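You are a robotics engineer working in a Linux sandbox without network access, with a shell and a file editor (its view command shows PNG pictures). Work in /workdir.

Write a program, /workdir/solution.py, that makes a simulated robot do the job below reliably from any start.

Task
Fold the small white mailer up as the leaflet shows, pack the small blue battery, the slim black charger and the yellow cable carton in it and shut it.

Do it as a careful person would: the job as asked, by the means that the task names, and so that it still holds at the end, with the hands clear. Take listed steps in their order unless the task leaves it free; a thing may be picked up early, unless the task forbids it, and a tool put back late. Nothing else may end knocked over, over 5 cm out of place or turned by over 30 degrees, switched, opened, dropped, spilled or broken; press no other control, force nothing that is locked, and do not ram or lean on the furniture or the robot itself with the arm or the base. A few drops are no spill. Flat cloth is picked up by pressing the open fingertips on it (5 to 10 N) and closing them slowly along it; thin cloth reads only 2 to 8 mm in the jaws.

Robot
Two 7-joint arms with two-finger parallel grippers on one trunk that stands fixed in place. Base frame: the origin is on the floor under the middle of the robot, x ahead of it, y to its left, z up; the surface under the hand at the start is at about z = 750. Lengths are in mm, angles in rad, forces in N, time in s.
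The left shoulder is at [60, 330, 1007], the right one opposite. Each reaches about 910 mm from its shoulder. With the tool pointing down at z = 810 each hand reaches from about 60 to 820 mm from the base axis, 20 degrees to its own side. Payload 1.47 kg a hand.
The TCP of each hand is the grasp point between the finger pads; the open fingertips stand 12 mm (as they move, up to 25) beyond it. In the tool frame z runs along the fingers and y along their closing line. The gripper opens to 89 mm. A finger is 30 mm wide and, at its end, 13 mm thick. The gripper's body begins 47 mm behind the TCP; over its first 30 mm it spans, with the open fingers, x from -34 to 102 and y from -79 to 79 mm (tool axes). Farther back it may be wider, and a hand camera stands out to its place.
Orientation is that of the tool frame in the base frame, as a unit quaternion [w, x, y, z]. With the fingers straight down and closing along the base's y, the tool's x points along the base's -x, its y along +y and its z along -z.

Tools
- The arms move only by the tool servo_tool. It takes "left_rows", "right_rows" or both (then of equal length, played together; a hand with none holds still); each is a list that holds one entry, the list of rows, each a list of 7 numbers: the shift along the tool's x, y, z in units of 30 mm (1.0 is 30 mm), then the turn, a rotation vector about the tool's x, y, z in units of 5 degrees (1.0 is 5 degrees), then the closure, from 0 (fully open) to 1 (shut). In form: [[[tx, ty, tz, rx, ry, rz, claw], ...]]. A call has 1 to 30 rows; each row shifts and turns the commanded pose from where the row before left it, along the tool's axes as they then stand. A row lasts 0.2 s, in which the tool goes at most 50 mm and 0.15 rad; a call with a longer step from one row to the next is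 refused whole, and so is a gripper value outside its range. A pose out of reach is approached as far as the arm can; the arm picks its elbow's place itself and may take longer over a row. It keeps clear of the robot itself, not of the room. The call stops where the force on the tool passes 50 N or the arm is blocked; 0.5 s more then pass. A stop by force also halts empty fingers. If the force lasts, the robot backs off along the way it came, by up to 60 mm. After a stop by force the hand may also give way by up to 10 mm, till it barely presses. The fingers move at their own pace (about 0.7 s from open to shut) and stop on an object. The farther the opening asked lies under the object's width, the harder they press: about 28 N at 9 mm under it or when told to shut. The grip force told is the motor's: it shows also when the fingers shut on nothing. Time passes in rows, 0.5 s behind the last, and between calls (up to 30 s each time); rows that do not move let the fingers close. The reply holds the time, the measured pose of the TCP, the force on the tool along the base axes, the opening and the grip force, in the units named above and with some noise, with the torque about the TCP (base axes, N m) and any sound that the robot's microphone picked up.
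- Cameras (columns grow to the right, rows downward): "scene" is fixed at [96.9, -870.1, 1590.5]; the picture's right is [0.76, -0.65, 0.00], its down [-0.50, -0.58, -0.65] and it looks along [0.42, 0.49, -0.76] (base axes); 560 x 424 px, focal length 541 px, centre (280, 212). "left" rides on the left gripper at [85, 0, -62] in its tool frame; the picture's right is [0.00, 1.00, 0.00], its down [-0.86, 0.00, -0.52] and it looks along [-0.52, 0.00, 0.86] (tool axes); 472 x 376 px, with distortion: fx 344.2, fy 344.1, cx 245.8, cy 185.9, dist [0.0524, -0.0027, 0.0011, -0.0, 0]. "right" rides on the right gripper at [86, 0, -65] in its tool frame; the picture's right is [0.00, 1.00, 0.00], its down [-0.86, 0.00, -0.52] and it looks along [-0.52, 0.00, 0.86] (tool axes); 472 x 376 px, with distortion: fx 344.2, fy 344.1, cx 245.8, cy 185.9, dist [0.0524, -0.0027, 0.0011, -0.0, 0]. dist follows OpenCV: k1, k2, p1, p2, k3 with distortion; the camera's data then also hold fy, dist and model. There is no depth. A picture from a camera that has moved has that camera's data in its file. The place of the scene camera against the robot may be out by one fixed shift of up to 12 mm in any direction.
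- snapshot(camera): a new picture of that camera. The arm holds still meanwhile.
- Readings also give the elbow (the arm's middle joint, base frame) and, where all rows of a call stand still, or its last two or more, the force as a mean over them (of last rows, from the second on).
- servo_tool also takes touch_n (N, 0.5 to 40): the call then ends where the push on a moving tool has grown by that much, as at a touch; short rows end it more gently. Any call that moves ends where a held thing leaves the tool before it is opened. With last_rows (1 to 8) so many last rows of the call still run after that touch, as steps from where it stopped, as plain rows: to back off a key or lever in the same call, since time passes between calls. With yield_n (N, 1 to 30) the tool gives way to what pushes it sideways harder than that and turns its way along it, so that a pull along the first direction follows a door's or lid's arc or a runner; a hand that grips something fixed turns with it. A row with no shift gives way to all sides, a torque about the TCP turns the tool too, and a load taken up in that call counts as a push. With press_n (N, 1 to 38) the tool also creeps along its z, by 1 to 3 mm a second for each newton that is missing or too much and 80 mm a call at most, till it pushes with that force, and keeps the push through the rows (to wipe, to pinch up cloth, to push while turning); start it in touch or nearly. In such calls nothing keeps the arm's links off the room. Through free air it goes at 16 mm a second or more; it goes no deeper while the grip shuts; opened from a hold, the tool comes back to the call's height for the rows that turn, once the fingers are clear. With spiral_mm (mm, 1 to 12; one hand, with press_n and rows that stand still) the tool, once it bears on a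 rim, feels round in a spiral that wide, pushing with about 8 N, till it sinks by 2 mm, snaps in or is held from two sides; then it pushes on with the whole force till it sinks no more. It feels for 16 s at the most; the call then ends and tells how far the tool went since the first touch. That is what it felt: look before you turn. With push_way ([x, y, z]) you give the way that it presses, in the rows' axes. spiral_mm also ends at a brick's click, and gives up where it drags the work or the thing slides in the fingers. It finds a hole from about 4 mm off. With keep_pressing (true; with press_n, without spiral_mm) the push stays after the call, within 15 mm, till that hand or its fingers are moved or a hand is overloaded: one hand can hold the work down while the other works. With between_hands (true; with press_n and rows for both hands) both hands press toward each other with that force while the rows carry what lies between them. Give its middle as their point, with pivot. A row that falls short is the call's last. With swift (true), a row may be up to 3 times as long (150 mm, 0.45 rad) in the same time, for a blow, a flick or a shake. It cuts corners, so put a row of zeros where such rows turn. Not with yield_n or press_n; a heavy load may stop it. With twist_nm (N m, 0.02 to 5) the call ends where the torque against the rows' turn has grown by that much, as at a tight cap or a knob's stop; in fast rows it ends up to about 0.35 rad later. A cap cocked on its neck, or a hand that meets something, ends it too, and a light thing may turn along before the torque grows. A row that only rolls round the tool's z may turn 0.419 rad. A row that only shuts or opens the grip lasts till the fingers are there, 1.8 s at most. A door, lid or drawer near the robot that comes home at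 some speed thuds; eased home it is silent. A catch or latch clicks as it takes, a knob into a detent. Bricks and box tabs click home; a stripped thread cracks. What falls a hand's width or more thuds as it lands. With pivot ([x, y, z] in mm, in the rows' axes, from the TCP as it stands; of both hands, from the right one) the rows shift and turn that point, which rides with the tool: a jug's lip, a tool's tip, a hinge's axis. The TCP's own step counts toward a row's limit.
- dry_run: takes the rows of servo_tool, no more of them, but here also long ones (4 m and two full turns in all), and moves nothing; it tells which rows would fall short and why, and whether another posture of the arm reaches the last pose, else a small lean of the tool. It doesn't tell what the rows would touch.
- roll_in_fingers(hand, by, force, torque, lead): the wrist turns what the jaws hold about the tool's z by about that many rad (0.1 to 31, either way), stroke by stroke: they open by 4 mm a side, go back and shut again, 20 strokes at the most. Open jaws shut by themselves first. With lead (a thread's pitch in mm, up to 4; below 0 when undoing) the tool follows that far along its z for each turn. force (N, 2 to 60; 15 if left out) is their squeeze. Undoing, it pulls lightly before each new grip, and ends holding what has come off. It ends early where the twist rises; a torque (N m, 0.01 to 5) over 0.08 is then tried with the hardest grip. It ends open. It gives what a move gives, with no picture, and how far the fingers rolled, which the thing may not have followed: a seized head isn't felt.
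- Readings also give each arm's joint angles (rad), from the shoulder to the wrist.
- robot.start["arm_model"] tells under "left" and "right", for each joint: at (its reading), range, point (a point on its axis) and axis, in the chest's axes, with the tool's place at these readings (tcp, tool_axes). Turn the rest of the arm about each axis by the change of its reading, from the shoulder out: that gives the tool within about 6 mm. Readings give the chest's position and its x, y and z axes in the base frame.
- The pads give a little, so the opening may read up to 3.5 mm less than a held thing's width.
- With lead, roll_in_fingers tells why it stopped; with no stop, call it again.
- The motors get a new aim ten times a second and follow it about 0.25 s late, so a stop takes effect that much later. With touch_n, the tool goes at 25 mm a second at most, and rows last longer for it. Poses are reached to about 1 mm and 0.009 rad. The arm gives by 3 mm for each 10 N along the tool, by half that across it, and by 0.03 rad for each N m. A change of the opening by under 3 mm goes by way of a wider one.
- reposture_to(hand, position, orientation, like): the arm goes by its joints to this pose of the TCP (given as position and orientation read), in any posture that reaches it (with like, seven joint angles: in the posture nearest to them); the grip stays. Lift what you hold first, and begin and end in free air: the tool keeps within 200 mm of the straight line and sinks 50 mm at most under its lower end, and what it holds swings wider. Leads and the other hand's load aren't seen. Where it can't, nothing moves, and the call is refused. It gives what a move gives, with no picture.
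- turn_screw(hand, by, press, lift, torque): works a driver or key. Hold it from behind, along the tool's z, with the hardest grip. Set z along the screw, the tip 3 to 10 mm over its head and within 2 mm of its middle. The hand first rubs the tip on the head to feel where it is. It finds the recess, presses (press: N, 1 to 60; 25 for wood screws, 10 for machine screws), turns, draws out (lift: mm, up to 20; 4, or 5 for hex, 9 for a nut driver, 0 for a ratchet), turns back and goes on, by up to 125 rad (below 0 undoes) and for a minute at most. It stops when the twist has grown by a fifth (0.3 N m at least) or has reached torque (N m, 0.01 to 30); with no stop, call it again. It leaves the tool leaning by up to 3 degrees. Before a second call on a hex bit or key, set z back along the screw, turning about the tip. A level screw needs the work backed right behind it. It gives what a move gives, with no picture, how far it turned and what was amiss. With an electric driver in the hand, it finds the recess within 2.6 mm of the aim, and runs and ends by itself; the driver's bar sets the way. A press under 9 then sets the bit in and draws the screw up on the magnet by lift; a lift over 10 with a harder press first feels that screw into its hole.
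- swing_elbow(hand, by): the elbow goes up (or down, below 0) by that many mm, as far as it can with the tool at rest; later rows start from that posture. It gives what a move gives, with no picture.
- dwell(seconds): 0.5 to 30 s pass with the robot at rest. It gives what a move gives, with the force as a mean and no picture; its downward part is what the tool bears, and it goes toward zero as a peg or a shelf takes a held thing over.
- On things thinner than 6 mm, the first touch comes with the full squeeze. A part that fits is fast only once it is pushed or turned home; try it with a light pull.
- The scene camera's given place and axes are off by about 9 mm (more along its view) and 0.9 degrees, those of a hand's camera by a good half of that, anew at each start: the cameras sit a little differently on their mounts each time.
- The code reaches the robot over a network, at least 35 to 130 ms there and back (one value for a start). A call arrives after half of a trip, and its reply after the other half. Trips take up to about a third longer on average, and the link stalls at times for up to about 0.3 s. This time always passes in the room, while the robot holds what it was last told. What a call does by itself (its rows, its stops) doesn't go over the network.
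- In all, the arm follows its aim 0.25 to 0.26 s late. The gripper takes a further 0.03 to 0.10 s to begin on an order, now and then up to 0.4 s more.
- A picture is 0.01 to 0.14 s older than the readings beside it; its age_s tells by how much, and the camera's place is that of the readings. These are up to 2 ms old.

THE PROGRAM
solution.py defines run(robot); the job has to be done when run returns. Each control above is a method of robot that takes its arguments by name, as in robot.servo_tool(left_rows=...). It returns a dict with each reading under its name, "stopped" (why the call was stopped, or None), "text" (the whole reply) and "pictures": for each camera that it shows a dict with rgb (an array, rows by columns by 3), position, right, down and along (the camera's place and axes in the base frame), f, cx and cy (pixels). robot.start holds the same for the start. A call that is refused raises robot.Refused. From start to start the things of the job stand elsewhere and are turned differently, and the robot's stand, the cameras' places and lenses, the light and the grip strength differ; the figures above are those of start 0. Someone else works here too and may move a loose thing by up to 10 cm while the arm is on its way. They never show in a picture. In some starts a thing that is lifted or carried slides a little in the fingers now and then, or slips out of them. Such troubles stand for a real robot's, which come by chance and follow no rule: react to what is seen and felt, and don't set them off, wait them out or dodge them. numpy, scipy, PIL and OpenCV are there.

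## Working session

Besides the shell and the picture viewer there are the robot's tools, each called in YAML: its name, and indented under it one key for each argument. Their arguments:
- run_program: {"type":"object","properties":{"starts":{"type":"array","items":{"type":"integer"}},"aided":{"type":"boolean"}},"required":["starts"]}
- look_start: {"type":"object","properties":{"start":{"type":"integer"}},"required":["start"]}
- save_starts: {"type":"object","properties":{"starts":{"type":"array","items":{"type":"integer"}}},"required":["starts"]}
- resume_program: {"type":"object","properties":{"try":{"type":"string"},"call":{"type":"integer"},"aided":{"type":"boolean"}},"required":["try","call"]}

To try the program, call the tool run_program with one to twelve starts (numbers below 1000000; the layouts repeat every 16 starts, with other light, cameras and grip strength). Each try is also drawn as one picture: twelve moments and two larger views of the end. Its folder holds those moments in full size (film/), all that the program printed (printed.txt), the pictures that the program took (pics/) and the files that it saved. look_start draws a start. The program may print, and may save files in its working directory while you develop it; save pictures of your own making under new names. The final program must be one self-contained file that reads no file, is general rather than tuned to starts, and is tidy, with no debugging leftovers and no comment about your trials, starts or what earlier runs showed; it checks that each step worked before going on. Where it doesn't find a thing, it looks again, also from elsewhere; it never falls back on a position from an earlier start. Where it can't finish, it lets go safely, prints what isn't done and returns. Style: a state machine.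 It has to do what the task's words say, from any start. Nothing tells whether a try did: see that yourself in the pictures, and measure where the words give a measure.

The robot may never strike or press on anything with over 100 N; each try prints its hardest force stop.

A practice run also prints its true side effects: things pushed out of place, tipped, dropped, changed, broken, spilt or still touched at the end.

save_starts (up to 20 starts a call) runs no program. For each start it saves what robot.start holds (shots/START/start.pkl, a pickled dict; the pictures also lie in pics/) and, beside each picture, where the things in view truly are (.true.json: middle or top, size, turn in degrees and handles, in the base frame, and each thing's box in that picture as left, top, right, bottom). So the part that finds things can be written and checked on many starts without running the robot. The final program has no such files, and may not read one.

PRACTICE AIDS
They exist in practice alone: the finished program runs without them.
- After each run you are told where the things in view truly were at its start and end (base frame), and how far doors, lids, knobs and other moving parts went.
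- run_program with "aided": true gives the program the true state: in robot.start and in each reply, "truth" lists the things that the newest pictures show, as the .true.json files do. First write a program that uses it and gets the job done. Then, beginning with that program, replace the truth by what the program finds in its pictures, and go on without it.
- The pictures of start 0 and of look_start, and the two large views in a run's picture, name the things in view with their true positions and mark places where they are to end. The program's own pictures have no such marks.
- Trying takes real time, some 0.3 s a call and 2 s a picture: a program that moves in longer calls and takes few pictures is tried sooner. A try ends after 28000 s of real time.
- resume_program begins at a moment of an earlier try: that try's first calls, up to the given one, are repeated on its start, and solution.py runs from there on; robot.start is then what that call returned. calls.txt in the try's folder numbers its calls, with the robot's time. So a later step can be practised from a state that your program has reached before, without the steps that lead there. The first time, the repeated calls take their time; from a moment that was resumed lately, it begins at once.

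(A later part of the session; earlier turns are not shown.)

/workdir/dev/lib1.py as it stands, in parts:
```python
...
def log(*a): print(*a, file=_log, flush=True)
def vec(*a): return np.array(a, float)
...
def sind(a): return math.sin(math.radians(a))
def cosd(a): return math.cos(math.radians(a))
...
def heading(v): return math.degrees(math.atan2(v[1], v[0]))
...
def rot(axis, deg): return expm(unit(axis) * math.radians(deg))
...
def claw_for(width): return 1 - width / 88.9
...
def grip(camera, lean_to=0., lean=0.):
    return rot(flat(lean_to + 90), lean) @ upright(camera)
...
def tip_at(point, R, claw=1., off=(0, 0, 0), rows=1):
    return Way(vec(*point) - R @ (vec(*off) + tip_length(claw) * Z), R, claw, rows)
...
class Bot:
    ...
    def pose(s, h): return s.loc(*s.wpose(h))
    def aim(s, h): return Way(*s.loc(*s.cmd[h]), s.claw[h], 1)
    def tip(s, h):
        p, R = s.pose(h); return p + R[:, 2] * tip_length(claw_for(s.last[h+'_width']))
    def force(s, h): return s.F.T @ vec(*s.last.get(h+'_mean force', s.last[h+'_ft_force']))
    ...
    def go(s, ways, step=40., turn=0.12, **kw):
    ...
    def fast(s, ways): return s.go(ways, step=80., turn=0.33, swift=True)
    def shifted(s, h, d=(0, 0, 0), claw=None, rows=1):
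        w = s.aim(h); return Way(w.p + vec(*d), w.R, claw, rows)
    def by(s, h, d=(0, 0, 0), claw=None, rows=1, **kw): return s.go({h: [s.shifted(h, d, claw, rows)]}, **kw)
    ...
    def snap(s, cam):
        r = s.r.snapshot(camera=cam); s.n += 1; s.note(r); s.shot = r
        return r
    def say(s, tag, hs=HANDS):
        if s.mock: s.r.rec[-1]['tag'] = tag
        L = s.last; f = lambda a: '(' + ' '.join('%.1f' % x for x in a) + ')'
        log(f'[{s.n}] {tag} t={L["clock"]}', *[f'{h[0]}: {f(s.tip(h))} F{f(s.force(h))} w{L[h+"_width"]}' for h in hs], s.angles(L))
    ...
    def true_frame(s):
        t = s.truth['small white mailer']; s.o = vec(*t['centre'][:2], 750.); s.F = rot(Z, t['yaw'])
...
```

```bash
cd /workdir; tail -n 32 runs/009_start8/solution.py; echo ------; cat dev/e9.py; cat runs/019_start8/log.txt | cut -c1-220; cat runs/018_start8/calls.txt | cut -c1-300
```

```text
    return (V(*point) - R @ (V(*off) + V(0, 0, tipz(claw))), R, claw, n)
def look_pose(eye, along, down_hint):
    a = unit(along); d = unit(np.asarray(down_hint, float) - a * np.dot(a, down_hint)); r = np.cross(d, a)
    C = np.column_stack([r, d, a])
    Ct = np.column_stack([[0, 1, 0], [-0.856, 0, -0.517], [-0.517, 0, 0.856]])
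    R = Rot.from_matrix(C @ Ct.T).as_matrix()
    return np.asarray(eye, float) - R @ np.array([85, 0, -63.]), R
def run(robot):
    b = Bot(robot); b.true_frame(); r=['right']
    D = tool(-Z, -Y)
    RL = tool((sind(35), 0, -cosd(35)), -Y)
    b.go(left=[at((-40, 20, 60), RL)], right=[at((30, -135, 60), D)])
    b.go(left=[at((-40, 20, 16), RL)], right=[at((30, -134, 6), D)])
    b.by('left', (0,0,-15), step=2, touch_n=3); b.say('l touch')
    b.press('left', 32, push_way=b.way('left', -Z)); b.say('l press')
    for N in (7, 10, 14):
        b.go(right=[at((30, -133, 60), D), at((30, -133, 6), D)])
        b.go(right=[at((30, -132, 0.7), D)]); b.say('low', r)
        b.by('right', (0,0,0), n=8, press_n=N, push_way=b.way('right', Y)); b.say('r edge')
        for i in range(6):
            p, R = b.aim('right')
            b.go(right=[(p+V(0,0,5),R,None,2),(p+V(0,0,5),R,None,2)], press_n=N, push_way=b.way('right', Y)); b.say('r up', r)
            if b.pose('right')[0][1] > -115: break
        if b.truth['small white mailer front wall']['now'] > 20: break
    b.snap('scene')
    p1 = at((30,-51.7-15,45), D)[0]
    for d in (-20, 0, 10, 20, 30, 40, 50):
        b.go(right=[(p1 + V(0, d, 0), D), (p1 + V(0, d, 0), D, None, 4)], step=10); b.say(f'push {d}', r)
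        b.go(right=[(p1 + V(0, -45, 0), D), (p1 + V(0, -45, 0), D, None, 4)], step=20); b.say(f'  back', r)
    b.snap('scene')
    b.last = robot.dwell(seconds=10); b.say('10 s',r)
    b.last = robot.dwell(seconds=30); b.say('40 s',r)
------
def run(robot):
    b = Bot(robot); b.true_frame(); hold, lift = 'left', 'right'; P = grip(270)
    def say(t):
        L = b.last; log(t, *[f"{h[0]}: {np.round(b.tip(h),1)} F{np.round(b.force(h),1)} T{np.round(b.F.T @ vec(*L[h+'_torque']),2)}" for h in HANDS], b.angles(L))
    for RH, mode in ((grip(180, 180, 25), 'keep'), (grip(180, 180, 25), 'rows'), (grip(90, 135, 20), 'keep'), (grip(90, 135, 20), 'rows')):
        try:
            b.true_frame(); log(mode)
            b.fast({hold: [tip_at((-90, 40, 150), RH), tip_at((-5, 22, 30), RH)], lift: [tip_at((160, -134, 150), P)]})
            b.go({hold: [tip_at((-5, 22, 14), RH)], lift: [tip_at((28, -134, 30), P), tip_at((28, -133, 4), P)]})
            b.by(hold, (0, 0, -12), step=2, touch_n=3)
            b.by(lift, (0, 0, -10), step=1.5, touch_n=2)
            if mode == 'keep': b.press(hold, 22)
            else: b.by(hold, (0, 0, -6), rows=3)
            say('  held')
            for k in range(7):
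                w = {lift: [b.shifted(lift, (0, 1.8, 0), rows=2), b.shifted(lift, (0, 1.8, 0), rows=2)]}
                if mode == 'rows': w[hold] = [b.shifted(hold)]
                b.go(w); say(f'  {k}')
        except RuntimeError: pass
        b.fast({h: [b.shifted(h, (0, -10, 0)), b.shifted(h, (SIDE[h] * 60, -10, 80))] for h in HANDS})
keep
  held l: [-6.  24.3  8.7] F[-2.4 -5.  15.5] T[-0.19  0.15 -0.01] r: [  27.4 -136.3    0.2] F[0.2 0.1 0.2] T[-0.02 -0.01 -0.01]  M=[1. 1. 1.] y-89 t0
  0 l: [-6.  24.4  8.7] F[-3.8 -7.3 23.5] T[-0.19  0.15  0.01] r: [  26.5 -134.6    0.3] F[ 0.3  0.1 -0.3] T[ 0.    0.01 -0.01]  M=[1. 1. 1.] y-89 t0
  1 l: [-6.  24.4  8.7] F[-3.8 -7.3 23.1] T[-0.17  0.19  0.04] r: [ 2.59e+01 -1.33e+02  1.00e-01] F[ 1.1 -0.7  2.2] T[-0.08 -0.02  0.02]  M=[1. 1. 1.] y-89 t0
  2 l: [-5.9 24.5  8.7] F[-3.8 -7.1 23.3] T[-0.19  0.18  0.04] r: [  26.2 -130.9    0. ] F[-0.2  0.   0.1] T[-0.01  0.    0.03]  M=[1. 1. 1.] y-89 t0
  3 l: [-5.9 24.5  8.7] F[-3.5 -6.9 23.2] T[-0.21  0.15  0.02] r: [  25.9 -129.8   -0.2] F[ 0.2 -1.6  3.1] T[-0.07  0.    0.02]  M=[1. 1. 1.] y-89 t0
  4 l: [-5.9 24.6  8.7] F[-3.8 -6.5 22.8] T[-0.19  0.19  0.02] r: [ 2.560e+01 -1.282e+02 -1.000e-01] F[ 1.1 -3.2  3.6] T[-0.04 -0.07 -0.05]  M=[1. 1. 1.] y-89 t0
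  5 l: [-5.8 24.8  8.7] F[-3.5 -5.7 22.4] T[-0.19  0.16  0.03] r: [  25.7 -127.8    0. ] F[-0.5 -5.   3.3] T[-0.07  0.   -0.02]  M=[1. 2. 1.] y-89 t0
  6 l: [-5.5 25.8  8.6] F[-2.5 -4.2 21.4] T[-0.1   0.12 -0.01] r: [  26.1 -126.9    0. ] F[ 1.1 -7.7  5.2] T[-0.11 -0.05 -0.05]  M=[1. 3. 1.] y-89 t0
rows
  held l: [-3.  22.   8.9] F[-1.7 -2.4 11.1] T[-0.11  0.1  -0.01] r: [ 3.080e+01 -1.347e+02  1.000e-01] F[-0.9  0.3  1. ] T[ 0.01 -0.    0.03]  M=[0. 0. 1.] y-89 t0
  0 l: [-3.  22.   8.9] F[-2.2 -2.4  9.5] T[-0.06  0.12  0.02] r: [  30.6 -133.3    0.2] F[ 0.2  0.2 -0.2] T[ 0.03 -0.   -0.01]  M=[0. 0. 1.] y-89 t0
  1 l: [-2.9 22.   8.9] F[-2.2 -2.7  9.2] T[-0.09  0.08  0.  ] r: [  30.7 -131.7    0.2] F[-0.  -0.2 -0.1] T[ 0.01 -0.    0.  ]  M=[0. 0. 1.] y-89 t0
  2 l: [-2.9 22.1  8.9] F[-2.5 -2.5  9.2] T[-0.07  0.09 -0.02] r: [  30.6 -129.8    0. ] F[-0.1 -0.1  0.2] T[ 0.02  0.02 -0.02]  M=[0. 0. 1.] y-89 t0
  3 l: [-2.9 22.3  8.9] F[-1.9 -2.   8.6] T[-0.08  0.07  0.03] r: [  30.5 -128.8   -0.2] F[ 1.1 -2.5  3.2] T[-0.   -0.02 -0.07]  M=[1. 1. 1.] y-89 t0
  4 l: [-2.5 22.8  9. ] F[-1.4 -0.5  8.1] T[-0.03  0.06  0.02] r: [  30.9 -128.     0. ] F[ 0.8 -3.9  1.8] T[-0.03 -0.05 -0.04]  M=[1. 1. 1.] y-89 t0
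  5 l: [-2.5 23.3  9.1] F[-0.8  0.1  7.4] T[-0.03  0.08  0.01] r: [ 3.190e+01 -1.262e+02 -1.000e-01] F[ 0.4 -3.7  1.4] T[-0.07  0.01  0.02]  M=[1. 3. 1.] y-89 t0
  6 l: [-3.  24.1  9.1] F[-0.8  1.1  7.1] T[ 0.04  0.07 -0.02] r: [  31.3 -125.1    0. ] F[ 2.4 -7.3  5.6] T[-0.08 -0.05 -0.02]  M=[1. 4. 1.] y-89 t0
keep
  held l: [-3.2 23.9  6.1] F[-2.9 -5.2 15.1] T[-0.04  0.08  0.  ] r: [  26.5 -133.4    0.2] F[0.1 0.1 0.4] T[0. 0. 0.]  M=[1. 2. 1.] y-89 t0
  0 l: [-3.2 23.9  6. ] F[-4.3 -6.8 22.3] T[0.   0.06 0.01] r: [  26.3 -132.2    0.3] F[ 0.7 -1.5  2.4] T[-0.   -0.02 -0.01]  M=[1. 2. 1.] y-89 t0
  1 l: [-3.2 23.9  6. ] F[-4.2 -6.5 22.2] T[0.03 0.05 0.02] r: [ 2.610e+01 -1.314e+02 -1.000e-01] F[ 0.5 -1.6  2.4] T[ 0.01 -0.    0.  ]  M=[1. 2. 1.] y-89 t0
  2 l: [-3.1 24.   6. ] F[-4.1 -6.6 21.8] T[ 0.01  0.06 -0.02] r: [ 2.650e+01 -1.279e+02  1.000e-01] F[-0.3  0.1  0.1] T[-0.01  0.03 -0.01]  M=[1. 2. 1.] y-89 t0
  3 l: [-3.1 24.2  6. ] F[-4.  -6.4 21.6] T[0.02 0.05 0.02] r: [ 2.680e+01 -1.269e+02 -1.000e-01] F[ 0.  -2.1  2. ] T[-0.08  0.    0.02]  M=[2. 2. 1.] y-89 t0
  4 l: [-3.2 24.9  6. ] F[-4.  -5.5 21.5] T[ 0.04  0.03 -0.01] r: [  26.8 -126.4    0. ] F[ 0.7 -5.1  4.1] T[-0.05  0.02  0.01]  M=[2. 3. 1.] y-89 t0
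  5 l: [-2.7 25.8  6.1] F[-3.1 -4.2 20.5] T[0.06 0.03 0.04] r: [  27.1 -125.4    0.2] F[ 0.8 -7.4  5. ] T[-0.07  0.01  0.01]  M=[2. 4. 1.] y-89 t0
  6 l: [-2.6 26.4  6. ] F[-2.7 -3.3 21.2] T[0.16 0.02 0.01] r: [ 2.720e+01 -1.249e+02 -1.000e-01] F[ 1.  -8.   5.4] T[-0.12  0.01 -0.01]  M=[2. 4. 1.] y-89 t0
rows
  held l: [-3.6 21.7  6.9] F[-1.4 -4.1  8.6] T[-0.02  0.05  0.05] r: [  28.6 -135.3    0. ] F[-0.1  0.  -0.1] T[ 0.03 -0.   -0.02]  M=[0. 1. 1.] y-89 t0
  0 l: [-3.6 21.7  6.9] F[-2.1 -3.1  8.6] T[0.03 0.05 0.06] r: [ 2.940e+01 -1.342e+02  1.000e-01] F[-0.4 -0.9  2.3] T[-0.05  0.    0.  ]  M=[0. 1. 1.] y-89 t0
  1 l: [-3.6 21.8  6.9] F[-1.4 -3.1  8.6] T[-0.02  0.05 -0.01] r: [  29.7 -132.3    0. ] F[-0.1 -0.1 -0.3] T[0.   0.01 0.  ]  M=[0. 1. 1.] y-89 t0
  2 l: [-3.5 21.8  6.9] F[-1.6 -3.   8.4] T[0.03 0.05 0.03] r: [ 2.94e+01 -1.31e+02 -1.00e-01] F[ 1.  -1.5  3.1] T[-0.06 -0.05  0.01]  M=[0. 1. 1.] y-89 t0
  3 l: [-3.5 21.9  6.9] F[-1.1 -3.2  8.7] T[-0.02  0.04  0.02] r: [  29.5 -129.    -0. ] F[ 0.6 -2.1  3.9] T[-0.08  0.03  0.01]  M=[0. 1. 1.] y-89 t0
  4 l: [-3.3 22.4  6.9] F[-1.  -1.9  7.8] T[ 0.02 -0.01  0.03] r: [  30.1 -127.4   -0.2] F[-0.2 -1.8  0.7] T[-0.06 -0.01  0.02]  M=[1. 2. 1.] y-89 t0
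  5 l: [-3.5 23.5  6.7] F[-0.5  0.2  7.1] T[ 0.07  0.05 -0.01] r: [  29.7 -125.9   -0.2] F[ 0.8 -3.9  1.2] T[-0.07  0.03  0.02]  M=[0. 3. 1.] y-89 t0
  6 l: [-3.4 24.5  6.9] F[-0.5  1.4  6.4] T[0.05 0.02 0.02] r: [ 2.940e+01 -1.247e+02 -1.000e-01] F[ 1.2 -4.3  0.5] T[-0.08 -0.07  0.  ]  M=[0. 4. 1.] y-89 t0
1 4.1 s servo_tool
2 5.9 s servo_tool
3 7.4 s servo_tool
4 8.6 s servo_tool
5 10.6 s servo_tool
6 12.2 s servo_tool
7 13.5 s servo_tool
```

```bash
cd /workdir; cat dev/vis.py; cat dev/mont.py; cat dev/last.sh dev/build.sh; ls pics; ls runs/002_start0/pics runs/003_start8/pics runs/004_start8/pics
```

```text
import json,cv2,numpy as np,glob
def load(path):
    c=json.load(open(path[:-4]+'.json')); c={k:(np.array(v,float) if isinstance(v,list) else v) for k,v in c.items()}
    c['rgb']=cv2.imread(path)[:,:,::-1].copy(); return c
def project(c,P):
    P=np.asarray(P,float); d=P-c['position']; z=d@c['along']; x=d@c['right']/z; y=d@c['down']/z
    if 'dist' in c:
        k1,k2,p1,p2,k3=c['dist']; r2=x*x+y*y; g=1+k1*r2+k2*r2*r2+k3*r2**3
        x,y=x*g+2*p1*x*y+p2*(r2+2*x*x),y*g+p1*(r2+2*y*y)+2*p2*x*y
    return np.stack([c['cx']+c['f']*x,c['cy']+c.get('fy',c['f'])*y],-1),z
def ortho(c,o,u,v,ur,vr,s):
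    U,V=np.meshgrid(np.arange(ur[0],ur[1],1/s),np.arange(vr[1],vr[0],-1/s))
    P=np.asarray(o,float)+U[...,None]*np.asarray(u)+V[...,None]*np.asarray(v)
    q,z=project(c,P); q[z<1]=-10
    return cv2.remap(c['rgb'],q[...,0].astype('f4'),q[...,1].astype('f4'),cv2.INTER_CUBIC)
def grid(im,ur,vr,s,step=20):
    im=im.copy()
    for a in range(int(np.ceil(ur[0]/step))*step,ur[1],step):
        x=int((a-ur[0])*s); cv2.putText(im,str(a),(x-8,10),0,0.35,(255,255,0),1)
        for b in range(int(np.ceil(vr[0]/step))*step,vr[1],step):
            y=int((vr[1]-b)*s); im[max(y-1,0):y+1,max(x-1,0):x+1]=(255,0,0); cv2.putText(im,str(b),(0,y+3),0,0.35,(255,255,0),1)
    return im
def save(n,im): cv2.imwrite('/workdir/pics/'+n+'.png',im[:,:,::-1])
import sys,cv2,numpy as np
# usage: mont.py out cols scale files...  (suffix @r rotates 180)
out,cols,sc=sys.argv[1],int(sys.argv[2]),float(sys.argv[3])
ims=[]
for f in sys.argv[4:]:
    r=f.endswith('@r'); f=f[:-2] if r else f
    im=cv2.imread(f)
    if r: im=im[::-1,::-1].copy()
    im=cv2.resize(im,None,fx=sc,fy=sc,interpolation=cv2.INTER_CUBIC if sc>1 else cv2.INTER_AREA)
    cv2.putText(im,f.split('/')[-1][:-4],(4,14),0,0.5,(0,255,255),1); ims.append(im)
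H=max(i.shape[0] for i in ims); W=max(i.shape[1] for i in ims)
rows=(len(ims)+cols-1)//cols
M=np.zeros((rows*H,cols*W,3),np.uint8)
for k,i in enumerate(ims): M[k//cols*H:k//cols*H+i.shape[0],k%cols*W:k%cols*W+i.shape[1]]=i
cv2.imwrite('/workdir/pics/'+out+'.png',M)
#!/bin/bash
cd /workdir; date +%T; for d in $(ls -d runs/* | tail -${1:-1}); do echo $d; cut -c1-${2:-230} $d/log.txt; done
#!/bin/bash
cd /workdir/dev; cat "$@" > /workdir/solution.py; python3 -m py_compile /workdir/solution.py
a.png
b.png
scenes0.png
scenes1.png
scenes2.png
scenes3.png
runs/002_start0/pics:
000_left.json
000_left.png
000_right.json
000_right.png
000_scene.json
000_scene.png
002_left.json
002_left.png
004_left.json
004_left.png
007_left.json
007_left.png
010_right.json
010_right.png
013_right.json
013_right.png
015_right.json
015_right.png
017_right.json
017_right.png
019_right.json
019_right.png
020_scene.json
020_scene.png

runs/003_start8/pics:
000_left.json
000_left.png
000_right.json
000_right.png
000_scene.json
000_scene.png
004_left.json
004_left.png
006_left.json
006_left.png
009_left.json
009_left.png
011_left.json
011_left.png
013_left.json
013_left.png

runs/004_start8/pics:
000_left.json
000_left.png
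000_right.json
000_right.png
000_scene.json
000_scene.png
008_right.json
008_right.png
009_scene.json
009_scene.png
019_scene.json
019_scene.png
039_scene.json
039_scene.png
```

```bash
cd /workdir; cat > dev/e10.py <<'EOF'
def arc(a, r): return vec(0, 62.7 - r * cosd(a), r * sind(a))
def run(robot):
    b = Bot(robot); b.true_frame(); hold, lift = 'left', 'right'; P = grip(270); RH = grip(180, 180, 25)
    try:
        b.fast({hold: [tip_at((-90, 40, 150), RH), tip_at((5, 22, 30), RH)], lift: [tip_at((160, -134, 150), P)]})
        b.go({hold: [tip_at((5, 22, 14), RH)], lift: [tip_at((28, -134, 30), P), tip_at((28, -132, 4), P)]})
        b.by(hold, (0, 0, -12), step=2, touch_n=3); b.say('touch')
        b.by(lift, (0, 0, -10), step=1.5, touch_n=2); b.say('table')
        b.by(hold, (0, -5, -14), rows=3); b.say('press')
        for i in range(8):
            b.go({lift: [b.shifted(lift, (0, 3, 0.3), rows=2)], hold: [b.shifted(hold, (0, -1, 0))]}); b.say('push')
            if b.force(lift)[1] < -11: break
        w = b.aim(lift); pen = w.p[1] - b.pose(lift)[0][1]; log('pen', pen, w.p - b.pose(lift)[0])
        for angs in ((4, 10), (17, 24), (32, 40), (48, 56), (64, 72)):
            b.go({lift: [w._replace(p=w.p + arc(a, 62.7 - pen - a / 25) - arc(0, 62.7 - pen)) for a in angs]}); b.say(f'up {angs[-1]}')
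        b.by(lift, (0, -25, 15), rows=2); b.say('off')
        b.snap('scene')
        side = 1; m = lambda w: w; h = lift; P = grip(0)
        b.fast({hold: [b.shifted(hold, (-20 * side, 0, 50)), m(tip_at((-230, 0, 150), RH))], lift: [b.shifted(lift, (40 * side, -10, 40), 1., 3)]})
        b.true_frame()
        def jaw(w, z, tilt=0, rows=1, u=55):
            R = rot(-X, tilt); t = tip_at((u, -51.6 - (w - 2.8) / 2 if w else -51.6, z), P, claw_for(w), rows=rows); c = vec(0, -51.6, 1.4)
            return m(t._replace(p=c + R @ (t.p - c), R=R @ t.R))
        b.fast({h: [jaw(65, 90)]})
        b.go({h: [jaw(65, 12)]}); b.say('straddle', [h])
        b.go({h: [jaw(w, 10) for w in (55, 45, 35, 25, 15, 7, 0, 0, 0)]}); b.say('pinch', [h])
        b.snap('scene')
        for t in (8, 16, 22):
            b.go({h: [jaw(0, 10, t, 2)]}); b.say(f'tilt {t}', [h])
            b.go({h: [jaw(0, 10, 0, 3)]}); b.say('back', [h])
            b.by(h, claw=claw_for(40), rows=2); b.say('open', [h])
            b.by(h, claw=1., rows=2)
        b.by(h, claw=claw_for(12), rows=2)
        b.by(h, (0, 0, -15), step=2, touch_n=3); b.say('deep', [h])
        b.by(h, claw=1., rows=3); b.say('deep shut', [h])
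        b.by(h, (0, 0, 40), rows=3); b.say('lifted', [h])
        b.snap('scene')
        b.by(h, (0, 0, -40), rows=3); b.say('down', [h])
    except RuntimeError as e: log('ABORT', e)
EOF
dev/build.sh lib1.py e10.py
```

```text
(no output)
```

run_program:
  starts: [8]
  aided: true

```text
start 8: the program ran to its end; ended at 17 s after 11 calls; force stops 1, the hardest at 50 N; side effects: spares mailer is still touched; picture: runs/020_start8/film.png
truly, at the start (base frame, mm): small white mailer middle [484.0, 35.0, 751.0], turned -89.0 degrees; small blue battery middle [651.0, 280.0, 759.0], turned -34.0 degrees; small white mailer inside top [488.0, 35.0, 753.0], turned -89.0 degrees; slim black charger middle [575.0, -246.0, 758.0], turned 107.0 degrees; yellow cable carton middle [587.0, -321.0, 758.0], turned -111.0 degrees; small white mailer left front ear middle [401.0, 141.0, 751.0], turned to -0.0 degrees (shut 90.0, open 0.0); small white mailer left outer wall middle [482.0, 155.0, 751.0], turned to -0.0 degrees (shut 90.0, open 0.0); small white mailer left wall top middle [482.0, 190.0, 751.0], turned to -0.0 degrees (shut 90.0, open 0.0); small white mailer left inner wall middle [481.0, 224.0, 751.0], turned to 0.0 degrees (shut 90.0, open 0.0); small white mailer front wall middle [401.0, 34.0, 751.0], turned to 0.0 degrees (shut 90.0, open 0.0); small white mailer left back ear middle [564.0, 143.0, 751.0], turned to 0.0 degrees (shut 90.0, open 0.0); small white mailer right inner wall middle [486.0, -154.0, 751.0], turned to 0.0 degrees (shut 90.0, open 0.0); small white mailer right wall top middle [485.0, -120.0, 751.0], turned to -0.0 degrees (shut 90.0, open 0.0); small white mailer back wall middle [567.0, 36.0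, 751.0], turned to -0.0 degrees (shut 90.0, open 0.0); small white mailer right front ear middle [403.0, -74.0, 751.0], turned to -0.0 degrees (shut 90.0, open 0.0); small white mailer right outer wall middle [485.0, -85.0, 751.0], turned to -0.0 degrees (shut 90.0, open 0.0)
truly, at the end (base frame, mm): small white mailer middle [488.0, 35.0, 751.0], turned -88.0 degrees; small blue battery middle [651.0, 280.0, 759.0], turned -34.0 degrees; small white mailer inside top [492.0, 35.0, 753.0], turned -88.0 degrees; slim black charger middle [575.0, -246.0, 758.0], turned 107.0 degrees; yellow cable carton middle [587.0, -321.0, 758.0], turned -111.0 degrees; small white mailer front wall middle [405.0, 32.0, 752.0], turned to 1.1 degrees (shut 90.0, open 0.0); small white mailer back wall middle [571.0, 37.0, 752.0], turned to 0.0 degrees (shut 90.0, open 0.0); small white mailer right front ear middle [410.0, -75.0, 752.0], turned to 0.2 degrees (shut 90.0, open 0.0); small white mailer left outer wall middle [485.0, 155.0, 752.0], turned to 0.2 degrees (shut 90.0, open 0.0); small white mailer left back ear middle [566.0, 145.0, 752.0], turned to 0.0 degrees (shut 90.0, open 0.0); small white mailer right outer wall middle [492.0, -85.0, 752.0], turned to 0.3 degrees (shut 90.0, open 0.0); small white mailer right back ear middle [573.0, -70.0, 752.0], turned to 0.3 degrees (shut 90.0, open 0.0); small white mailer left front ear middle [403.0, 140.0, 752.0], turned to 0.0 degrees (shut 90.0, open 0.0); small white mailer lid middle [652.0, 40.0, 752.0], turned to -0.0 degrees (shut 90.0, open 0.0); small white mailer left wall top middle [483.0, 190.0, 752.0], turned to -0.0 degrees (shut 90.0, open 0.0); small white mailer right wall top middle [493.0, -120.0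, 752.0], turned to -0.0 degrees (shut 90.0, open 0.0)
truly, parts that move: small white mailer left front ear turns from 90 (shut) to 0 (open) degrees: -0 at the start, -0 to -0 on the way, 0 at the end; small white mailer left outer wall turns from 90 (shut) to 0 (open) degrees: -0 at the start, -0 to 0.2 on the way, 0.2 at the end; small white mailer left wall top turns from 90 (shut) to 0 (open) degrees: -0 at the start, -0 to -0 on the way, -0 at the end; small white mailer left inner wall turns from 90 (shut) to 0 (open) degrees: 0 at the start, 0 to 0 on the way, 0 at the end; small white mailer front wall turns from 90 (shut) to 0 (open) degrees: 0 at the start, 0 to 1.1 on the way, 1.1 at the end; small white mailer left back ear turns from 90 (shut) to 0 (open) degrees: 0 at the start, 0 to 0 on the way, 0 at the end; small white mailer right inner wall turns from 90 (shut) to 0 (open) degrees: 0 at the start, 0 to 0 on the way, 0 at the end; small white mailer right wall top turns from 90 (shut) to 0 (open) degrees: -0 at the start, -0 to -0 on the way, -0 at the end
```

```bash
cd /workdir; dev/last.sh
```

```text
09:00:01
runs/020_start8
[3] touch t=8.8 l: (4.6 22.0 9.3) F(-0.4 0.2 0.2) w0.0 r: (26.9 -135.2 3.7) F(-0.2 0.4 -0.2) w0.0  M=[0. 0. 1.] y-89 t0
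[4] table t=10.4 l: (3.9 22.7 9.2) F(0.5 -1.1 -0.3) w0.0 r: (26.9 -135.3 -0.1) F(0.4 0.1 0.3) w0.0  M=[0. 0. 1.] y-89 t0
[5] press t=11.6 l: (3.9 23.1 8.7) F(-3.5 -2.4 19.3) w0.0 r: (27.0 -135.6 0.0) F(0.5 0.2 1.1) w0.0  M=[0. 0. 1.] y-89 t0
[6] push t=12.6 l: (3.9 23.1 8.7) F(-1.8 -0.4 20.0) w0.0 r: (26.7 -132.4 0.4) F(0.4 0.1 0.1) w0.0  M=[0. 0. 1.] y-89 t0
[7] push t=13.6 l: (4.0 23.0 8.7) F(-1.7 0.8 19.8) w0.0 r: (26.7 -129.5 0.0) F(-0.4 -1.6 1.4) w0.0  M=[0. 0. 1.] y-89 t0
[8] push t=14.6 l: (3.9 23.1 8.7) F(-1.6 2.9 18.3) w0.0 r: (26.8 -129.4 0.0) F(1.0 -7.2 3.2) w0.0  M=[0. 0. 1.] y-89 t0
[9] push t=15.5 l: (4.0 23.1 8.7) F(-0.5 3.2 17.4) w0.0 r: (26.7 -129.4 0.1) F(4.0 -10.7 6.3) w0.0  M=[0. 0. 1.] y-89 t0
[10] push t=16.5 l: (3.9 23.1 8.7) F(-0.9 5.6 18.5) w0.0 r: (26.8 -129.4 0.2) F(2.8 -14.8 6.2) w0.0  M=[0. 0. 1.] y-89 t0
pen 8.572259304726913 [0.24880233 8.5722593  1.16108528]
   ODD 11 ['stopped in row 2 (left hand): the force on the tool passed its limit at 50 N (the readings are from after the stop); the commanded pose is now the measured one'] 
ABORT stopped
```

```bash
cd /workdir; cat > dev/e11.py <<'EOF'
def run(robot):
    b = Bot(robot); b.true_frame(); hold, lift = 'left', 'right'
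    try:
        b.say('start'); log(robot.start['text'])
        for i in range(14):
            d = 1 if i < 5 else 3
            b.go({lift: [b.shifted(lift, (0, 0.02 * i * d, d), rows=2)], hold: [b.shifted(hold)]}); b.say('up')
    except RuntimeError as e: log('ABORT', e); log(b.last['text'])
    b.snap('scene')
EOF
dev/build.sh lib1.py e11.py
```

```text
(no output)
```

resume_program:
  try: "020_start8"
  call: 10
  aided: true

```text
start 8: the program ran to its end; ended at 31 s after 15 calls; force stops 0; side effects: spares mailer is still touched; picture: runs/021_start8/film.png
truly, at the start (base frame, mm): small white mailer middle [484.0, 35.0, 751.0], turned -89.0 degrees; small blue battery middle [651.0, 280.0, 759.0], turned -34.0 degrees; small white mailer inside top [488.0, 35.0, 753.0], turned -89.0 degrees; slim black charger middle [575.0, -246.0, 758.0], turned 107.0 degrees; yellow cable carton middle [587.0, -321.0, 758.0], turned -111.0 degrees; small white mailer left front ear middle [401.0, 141.0, 751.0], turned to -0.0 degrees (shut 90.0, open 0.0); small white mailer left outer wall middle [482.0, 155.0, 751.0], turned to -0.0 degrees (shut 90.0, open 0.0); small white mailer left wall top middle [482.0, 190.0, 751.0], turned to -0.0 degrees (shut 90.0, open 0.0); small white mailer left inner wall middle [481.0, 224.0, 751.0], turned to 0.0 degrees (shut 90.0, open 0.0); small white mailer front wall middle [401.0, 34.0, 751.0], turned to 0.0 degrees (shut 90.0, open 0.0); small white mailer left back ear middle [564.0, 143.0, 751.0], turned to 0.0 degrees (shut 90.0, open 0.0); small white mailer right inner wall middle [486.0, -154.0, 751.0], turned to 0.0 degrees (shut 90.0, open 0.0); small white mailer right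 wall top middle [485.0, -120.0, 751.0], turned to -0.0 degrees (shut 90.0, open 0.0); small white mailer back wall middle [567.0, 36.0, 751.0], turned to -0.0 degrees (shut 90.0, open 0.0); small white mailer right front ear middle [403.0, -74.0, 751.0], turned to -0.0 degrees (shut 90.0, open 0.0); small white mailer right outer wall middle [485.0, -85.0, 751.0], turned to -0.0 degrees (shut 90.0, open 0.0)
truly, at the end (base frame, mm): small white mailer middle [486.0, 34.0, 751.0], turned -89.0 degrees; small blue battery middle [651.0, 280.0, 759.0], turned -34.0 degrees; small white mailer inside top [490.0, 34.0, 753.0], turned -89.0 degrees; slim black charger middle [575.0, -246.0, 758.0], turned 107.0 degrees; yellow cable carton middle [587.0, -321.0, 758.0], turned -111.0 degrees; small white mailer front wall middle [404.0, 32.0, 754.0], turned to 3.9 degrees (shut 90.0, open 0.0); small white mailer back wall middle [569.0, 36.0, 752.0], turned to 0.1 degrees (shut 90.0, open 0.0); small white mailer right front ear middle [408.0, -75.0, 754.0], turned to 0.0 degrees (shut 90.0, open 0.0); small white mailer left outer wall middle [483.0, 154.0, 752.0], turned to 0.3 degrees (shut 90.0, open 0.0); small white mailer left back ear middle [565.0, 144.0, 752.0], turned to 0.0 degrees (shut 90.0, open 0.0); small white mailer right outer wall middle [489.0, -86.0, 752.0], turned to 0.0 degrees (shut 90.0, open 0.0); small white mailer right back ear middle [570.0, -71.0, 752.0], turned to 0.1 degrees (shut 90.0, open 0.0); small white mailer left front ear middle [402.0, 140.0, 754.0], turned to 0.0 degrees (shut 90.0, open 0.0); small white mailer lid middle [651.0, 38.0, 752.0], turned to -0.0 degrees (shut 90.0, open 0.0); small white mailer left wall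 top middle [482.0, 189.0, 752.0], turned to -0.0 degrees (shut 90.0, open 0.0); small white mailer right wall top middle [490.0, -121.0, 752.0], turned to -0.0 degrees (shut 90.0, open 0.0)
truly, parts that move: small white mailer left front ear turns from 90 (shut) to 0 (open) degrees: -0 at the start, -0 to -0 on the way, 0 at the end; small white mailer left outer wall turns from 90 (shut) to 0 (open) degrees: -0 at the start, -0 to 0.4 on the way, 0.3 at the end; small white mailer left wall top turns from 90 (shut) to 0 (open) degrees: -0 at the start, -0 to -0 on the way, -0 at the end; small white mailer left inner wall turns from 90 (shut) to 0 (open) degrees: 0 at the start, 0 to 0 on the way, 0 at the end; small white mailer front wall turns from 90 (shut) to 0 (open) degrees: 0 at the start, 0 to 19.7 on the way, 3.9 at the end; small white mailer left back ear turns from 90 (shut) to 0 (open) degrees: 0 at the start, 0 to 0 on the way, 0 at the end; small white mailer right inner wall turns from 90 (shut) to 0 (open) degrees: 0 at the start, 0 to 0 on the way, 0 at the end; small white mailer right wall top turns from 90 (shut) to 0 (open) degrees: -0 at the start, -0 to -0 on the way, -0 at the end
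```

```bash
cd /workdir; dev/last.sh
```

```text
09:03:04
runs/021_start8
[0] start t=16.4 l: (3.0 22.0 8.8) F(-1.7 6.1 18.5) w0.0 r: (25.7 -129.2 0.3) F(3.3 -16.3 4.9) w0.0  M=[0. 0. 1.] y-89 t0
clock: 16.4
left_position: [505.2, 41.7, 780.9]
left_orientation: [0.165, 0.684, 0.696, -0.143]
left_ft_force: [6.1, 1.8, 18.5]
left_torque: [0.07, -0.13, -0.04]
left_width: 0.0
left_gripper_force: 22.1
left_joint angles: [0.644, 0.415, -0.145, 2.149, 0.956, 0.52, 1.276]
left_elbow: [196.8, 233.6, 1255.4]
right_position: [355.7, 6.2, 774.7]
right_orientation: [-0.009, -0.01, 1.0, -0.003]
right_ft_force: [-16.2, -3.6, 4.9]
right_torque: [-0.05, 0.29, -0.05]
right_width: 0.0
right_gripper_force: 22.3
right_joint angles: [1.567, 0.372, -0.707, 2.297, 0.438, 0.618, -2.634]
right_elbow: [93.9, -185.9, 1269.2]
left joints allow a turn about the tool's z of: [5.76, -1.745]
right joints allow a turn about the tool's z of: [6.109, -0.524]
chest position: [-0.7, -0.1, 1007.0]
chest axes: [[1.0, 0.0, 0.0006], [0.0, 1.0, 0.0001], [-0.0006, -0.0001, 1.0]]
[1] up t=17.4 l: (3.1 22.1 8.8) F(-2.3 6.7 17.3) w0.0 r: (25.7 -129.1 0.3) F(2.9 -15.3 2.6) w0.0  M=[0. 0. 1.] y-89 t0
[2] up t=18.3 l: (3.1 22.2 8.8) F(-0.9 6.1 19.0) w0.0 r: (25.8 -129.0 0.3) F(1.3 -13.7 1.4) w0.0  M=[0. 0. 1.] y-89 t0
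[3] up t=19.3 l: (3.1 22.5 8.8) F(-2.1 6.5 17.1) w0.0 r: (26.5 -128.5 0.4) F(3.1 -13.8 -0.7) w0.0  M=[0. 1. 1.] y-89 t0
[4] up t=20.3 l: (3.3 22.4 8.8) F(-0.5 6.7 17.6) w0.0 r: (27.4 -126.9 2.7) F(2.0 -10.8 -0.9) w0.0 fw=2 M=[0. 2. 1.] y-89 t0
[5] up t=21.3 l: (3.3 22.4 8.8) F(-1.0 6.3 17.8) w0.0 r: (27.4 -127.0 2.8) F(2.7 -10.9 -0.1) w0.0 fw=2 M=[0. 2. 1.] y-89 t0
[6] up t=22.3 l: (3.2 22.5 8.8) F(-1.6 5.9 17.6) w0.0 r: (27.4 -126.7 6.6) F(1.6 -9.9 -1.0) w0.0 fw=6 M=[0. 2. 1.] y-89 t0
[7] up t=23.3 l: (3.3 22.5 8.8) F(-0.2 6.7 16.8) w0.0 r: (27.5 -126.3 8.4) F(2.1 -10.5 -1.3) w0.0 fw=7 M=[0. 2. 1.] y-89 t0
[8] up t=24.2 l: (3.2 22.5 8.8) F(-1.2 6.6 17.4) w0.0 r: (27.3 -125.8 10.4) F(1.8 -9.4 -1.0) w0.0 fw=9 M=[0. 2. 1.] y-89 t0
[9] up t=25.5 l: (3.3 22.5 8.8) F(-1.7 6.0 18.6) w0.0 r: (27.1 -125.4 14.5) F(1.6 -8.5 -2.5) w0.0 fw=13 M=[0. 2. 1.] y-89 t0
[10] up t=26.5 l: (3.3 22.5 8.8) F(-1.4 5.9 17.2) w0.0 r: (27.4 -124.3 18.2) F(-0.5 -8.0 -1.0) w0.0 fw=16 M=[0. 2. 1.] y-89 t0
[11] up t=27.5 l: (3.3 22.5 8.8) F(-0.8 5.7 17.7) w0.0 r: (27.2 -123.7 20.8) F(0.2 -7.9 -1.6) w0.0 fw=18 M=[0. 2. 1.] y-89 t0
[12] up t=28.7 l: (3.3 22.5 8.8) F(-0.7 5.7 16.8) w0.0 r: (26.6 -122.7 23.3) F(1.1 -8.7 -0.3) w0.0 fw=20 M=[0. 2. 1.] y-89 t0
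[13] up t=29.7 l: (3.3 22.5 8.8) F(-0.3 5.7 17.1) w0.0 r: (25.7 -116.5 29.3) F(-0.1 -0.1 -0.9) w0.0 fw=4 M=[0. 2. 1.] y-89 t0
[14] up t=30.7 l: (3.3 22.5 8.8) F(-0.6 5.8 18.0) w0.0 r: (25.6 -115.6 32.0) F(-0.1 0.3 -0.5) w0.0 fw=4 M=[0. 2. 1.] y-89 t0
```

```bash
cd /workdir; python3 - <<'EOF'
s=open('dev/e10.py').read()
a=s.index("        b.fast({hold: [tip_at((-90"); c=s.index("        b.by(lift, (0, -25, 15)")
new='''        w = b.aim(lift); H = b.shifted(hold, (0, -2, -3))
        for angs in ((4, 10), (17, 24), (32, 40), (48, 56), (64, 72)):
            b.go({lift: [w._replace(p=w.p + arc(a, 62.7 - 8.5 - min(5, a / 2)) - arc(0, 62.7 - 8.5)) for a in angs], hold: [H]}); b.say(f'up {angs[-1]}')
'''
open('dev/e11.py','w').write(s[:a]+new+s[c:])
EOF
dev/build.sh lib1.py e11.py
```

```text
(no output)
```

resume_program:
  try: "020_start8"
  call: 10
  aided: true

```text
start 8: the program ran to its end; ended at 20 s after 3 calls; force stops 1, the hardest at 50 N; side effects: spares mailer is still touched; picture: runs/022_start8/film.png
truly, at the start (base frame, mm): small white mailer middle [484.0, 35.0, 751.0], turned -89.0 degrees; small blue battery middle [651.0, 280.0, 759.0], turned -34.0 degrees; small white mailer inside top [488.0, 35.0, 753.0], turned -89.0 degrees; slim black charger middle [575.0, -246.0, 758.0], turned 107.0 degrees; yellow cable carton middle [587.0, -321.0, 758.0], turned -111.0 degrees; small white mailer left front ear middle [401.0, 141.0, 751.0], turned to -0.0 degrees (shut 90.0, open 0.0); small white mailer left outer wall middle [482.0, 155.0, 751.0], turned to -0.0 degrees (shut 90.0, open 0.0); small white mailer left wall top middle [482.0, 190.0, 751.0], turned to -0.0 degrees (shut 90.0, open 0.0); small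 white mailer left inner wall middle [481.0, 224.0, 751.0], turned to 0.0 degrees (shut 90.0, open 0.0); small white mailer front wall middle [401.0, 34.0, 751.0], turned to 0.0 degrees (shut 90.0, open 0.0); small white mailer left back ear middle [564.0, 143.0, 751.0], turned to 0.0 degrees (shut 90.0, open 0.0); small white mailer right inner wall middle [486.0, -154.0, 751.0], turned to 0.0 degrees (shut 90.0, open 0.0); small white mailer right wall top middle [485.0, -120.0, 751.0], turned to -0.0 degrees (shut 90.0, open 0.0); small white mailer back wall middle [567.0, 36.0, 751.0], turned to -0.0 degrees (shut 90.0, open 0.0); small white mailer right front ear middle [403.0, -74.0, 751.0], turned to -0.0 degrees (shut 90.0, open 0.0); small white mailer right outer wall middle [485.0, -85.0, 751.0], turned to -0.0 degrees (shut 90.0, open 0.0)
truly, at the end (base frame, mm): small white mailer middle [490.0, 35.0, 751.0], turned -88.0 degrees; small white mailer inside top [494.0, 35.0, 753.0], turned -88.0 degrees; slim black charger middle [575.0, -246.0, 758.0], turned 107.0 degrees; yellow cable carton middle [587.0, -321.0, 758.0], turned -111.0 degrees; small white mailer front wall middle [408.0, 31.0, 752.0], turned to 0.9 degrees (shut 90.0, open 0.0); small white mailer back wall middle [573.0, 38.0, 752.0], turned to 0.1 degrees (shut 90.0, open 0.0); small white mailer right front ear middle [413.0, -76.0, 752.0], turned to 0.2 degrees (shut 90.0, open 0.0); small white mailer left outer wall middle [485.0, 154.0, 752.0], turned to 0.5 degrees (shut 90.0, open 0.0); small white mailer left back ear middle [567.0, 145.0, 752.0], turned to 0.0 degrees (shut 90.0, open 0.0); small white mailer right outer wall middle [495.0, -85.0, 752.0], turned to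 0.2 degrees (shut 90.0, open 0.0); small white mailer right back ear middle [576.0, -69.0, 752.0], turned to 0.3 degrees (shut 90.0, open 0.0); small white mailer left front ear middle [404.0, 139.0, 752.0], turned to 0.0 degrees (shut 90.0, open 0.0); small white mailer lid middle [655.0, 41.0, 752.0], turned to -0.1 degrees (shut 90.0, open 0.0); small white mailer right wall top middle [497.0, -120.0, 752.0], turned to -0.1 degrees (shut 90.0, open 0.0); small white mailer left lid wing middle [650.0, 141.0, 752.0], turned to -0.0 degrees (shut 90.0, open 0.0); small white mailer left inner wall middle [482.0, 223.0, 752.0], turned to -0.0 degrees (shut 90.0, open 0.0)
truly, parts that move: small white mailer left front ear turns from 90 (shut) to 0 (open) degrees: -0 at the start, -0 to -0 on the way, 0 at the end; small white mailer left outer wall turns from 90 (shut) to 0 (open) degrees: -0 at the start, -0 to 0.8 on the way, 0.5 at the end; small white mailer left wall top turns from 90 (shut) to 0 (open) degrees: -0 at the start, -0 to -0 on the way, -0 at the end; small white mailer left inner wall turns from 90 (shut) to 0 (open) degrees: 0 at the start, 0 to 0 on the way, -0 at the end; small white mailer front wall turns from 90 (shut) to 0 (open) degrees: 0 at the start, 0 to 14.5 on the way, 0.9 at the end; small white mailer left back ear turns from 90 (shut) to 0 (open) degrees: 0 at the start, 0 to 0 on the way, 0 at the end; small white mailer right inner wall turns from 90 (shut) to 0 (open) degrees: 0 at the start, 0 to 0 on the way, 0 at the end; small white mailer right wall top turns from 90 (shut) to 0 (open) degrees: -0 at the start, -0.1 to -0 on the way, -0.1 at the end
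```

```bash
cd /workdir; dev/last.sh
```

```text
09:04:27
runs/022_start8
[1] up 10 t=17.9 l: (3.3 22.4 8.8) F(-1.8 7.6 20.5) w0.0 r: (27.6 -125.5 5.2) F(2.4 -14.4 -0.8) w0.0 fw=4 M=[0. 3. 1.] y-88 t0
[2] up 24 t=19.2 l: (3.2 22.7 8.8) F(-1.4 8.5 19.9) w0.0 r: (27.9 -121.6 16.4) F(4.1 -16.8 0.6) w0.0 fw=14 low=1 M=[0. 5. 1.] y-88 t0
   ODD 3 ['stopped in row 2 (left hand): the force on the tool passed its limit at 50 N (the readings are from after the stop); the commanded pose is now the measured one'] 
ABORT stopped
```

```bash
cd /workdir; python3 - <<'EOF'
s=open('dev/e10.py').read()
a=s.index("        b.by(hold, (0, -5, -14)"); c=s.index("        b.by(lift, (0, -25, 15)")
new='''        def bear(h, F): return b.shifted(h, np.clip((b.force(h) - F) / 2.2, -13, 13), rows=3)
        b.by(lift, (0, 0, 0.6))
        for i in range(2): b.go({hold: [bear(hold, vec(0, 2, 32))]}); b.say('press')
        for i in range(8):
            b.go({lift: [b.shifted(lift, (0, 3.5, 0.7 if i else 0), rows=2)], hold: [bear(hold, vec(0, 3 - b.force(lift)[1] * 0.4, 32))]}); b.say('push')
            if b.force(lift)[1] < -10: break
        edge0 = b.tip(lift); ang = 0
        for i in range(14):
            d = b.tip(lift) - edge0; ang = heading((62.7 - d[1], d[2]))
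            if ang > 66: break
            out = vec(0, -cosd(ang), sind(ang)); step = min(10, 4 + 3 * i)
            fix = -out * np.clip((14 - b.force(lift) @ out) / 2, -3, 4)
            b.go({lift: [b.shifted(lift, fix + arc(ang + step, 54) - arc(ang, 54), rows=3)]}); b.say(f'up {ang:.0f}')
'''
open('dev/e11.py','w').write(s[:a]+new+s[c:])
EOF
dev/build.sh lib1.py e11.py
```

```text
(no output)
```

run_program:
  starts: [8]
  aided: true

```text
start 8: the program ran to its end; ended at 27 s after 19 calls; force stops 0; side effects: spares mailer is still touched; spares mailer front is still touched; picture: runs/023_start8/film.png
truly, at the start (base frame, mm): small white mailer middle [484.0, 35.0, 751.0], turned -89.0 degrees; small blue battery middle [651.0, 280.0, 759.0], turned -34.0 degrees; small white mailer inside top [488.0, 35.0, 753.0], turned -89.0 degrees; slim black charger middle [575.0, -246.0, 758.0], turned 107.0 degrees; yellow cable carton middle [587.0, -321.0, 758.0], turned -111.0 degrees; small white mailer left front ear middle [401.0, 141.0, 751.0], turned to -0.0 degrees (shut 90.0, open 0.0); small white mailer left outer wall middle [482.0, 155.0, 751.0], turned to -0.0 degrees (shut 90.0, open 0.0); small white mailer left wall top middle [482.0, 190.0, 751.0], turned to -0.0 degrees (shut 90.0, open 0.0); small white mailer left inner wall middle [481.0, 224.0, 751.0], turned to 0.0 degrees (shut 90.0, open 0.0); small white mailer front wall middle [401.0, 34.0, 751.0], turned to 0.0 degrees (shut 90.0, open 0.0); small white mailer left back ear middle [564.0, 143.0, 751.0], turned to 0.0 degrees (shut 90.0, open 0.0); small white mailer right inner wall middle [486.0, -154.0, 751.0], turned to 0.0 degrees (shut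 90.0, open 0.0); small white mailer right wall top middle [485.0, -120.0, 751.0], turned to -0.0 degrees (shut 90.0, open 0.0); small white mailer back wall middle [567.0, 36.0, 751.0], turned to -0.0 degrees (shut 90.0, open 0.0); small white mailer right front ear middle [403.0, -74.0, 751.0], turned to -0.0 degrees (shut 90.0, open 0.0); small white mailer right outer wall middle [485.0, -85.0, 751.0], turned to -0.0 degrees (shut 90.0, open 0.0)
truly, at the end (base frame, mm): small white mailer middle [484.0, 35.0, 751.0], turned -89.0 degrees; small blue battery middle [651.0, 280.0, 759.0], turned -34.0 degrees; small white mailer inside top [488.0, 35.0, 753.0], turned -89.0 degrees; slim black charger middle [575.0, -246.0, 758.0], turned 107.0 degrees; yellow cable carton middle [587.0, -321.0, 758.0], turned -111.0 degrees; small white mailer front wall middle [420.0, 34.0, 780.0], turned to 65.8 degrees (shut 90.0, open 0.0); small white mailer back wall middle [567.0, 36.0, 751.0], turned to 0.0 degrees (shut 90.0, open 0.0); small white mailer right front ear middle [422.0, -74.0, 779.0], turned to 0.0 degrees (shut 90.0, open 0.0); small white mailer left outer wall middle [482.0, 155.0, 751.0], turned to 0.0 degrees (shut 90.0, open 0.0); small white mailer left back ear middle [564.0, 144.0, 752.0], turned to 0.0 degrees (shut 90.0, open 0.0); small white mailer left front ear middle [419.0, 141.0, 779.0], turned to 0.0 degrees (shut 90.0, open 0.0); small white mailer right outer wall middle [486.0, -85.0, 751.0], turned to 0.0 degrees (shut 90.0, open 0.0); small white mailer right back ear middle [568.0, -71.0, 752.0], turned to 0.0 degrees (shut 90.0, open 0.0); small white mailer lid middle [649.0, 37.0, 752.0], turned to -0.0 degrees (shut 90.0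, open 0.0); small white mailer left wall top middle [482.0, 189.0, 752.0], turned to -0.0 degrees (shut 90.0, open 0.0); small white mailer right wall top middle [487.0, -120.0, 752.0], turned to -0.0 degrees (shut 90.0, open 0.0)
truly, parts that move: small white mailer left front ear turns from 90 (shut) to 0 (open) degrees: -0 at the start, -0 to -0 on the way, 0 at the end; small white mailer left outer wall turns from 90 (shut) to 0 (open) degrees: -0 at the start, -0 to -0 on the way, 0 at the end; small white mailer left wall top turns from 90 (shut) to 0 (open) degrees: -0 at the start, -0 to -0 on the way, -0 at the end; small white mailer left inner wall turns from 90 (shut) to 0 (open) degrees: 0 at the start, 0 to 0 on the way, 0 at the end; small white mailer front wall turns from 90 (shut) to 0 (open) degrees: 0 at the start, 0 to 65.8 on the way, 65.8 at the end; small white mailer left back ear turns from 90 (shut) to 0 (open) degrees: 0 at the start, 0 to 0 on the way, 0 at the end; small white mailer right inner wall turns from 90 (shut) to 0 (open) degrees: 0 at the start, 0 to 0 on the way, 0 at the end; small white mailer right wall top turns from 90 (shut) to 0 (open) degrees: -0 at the start, -0 to -0 on the way, -0 at the end
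```

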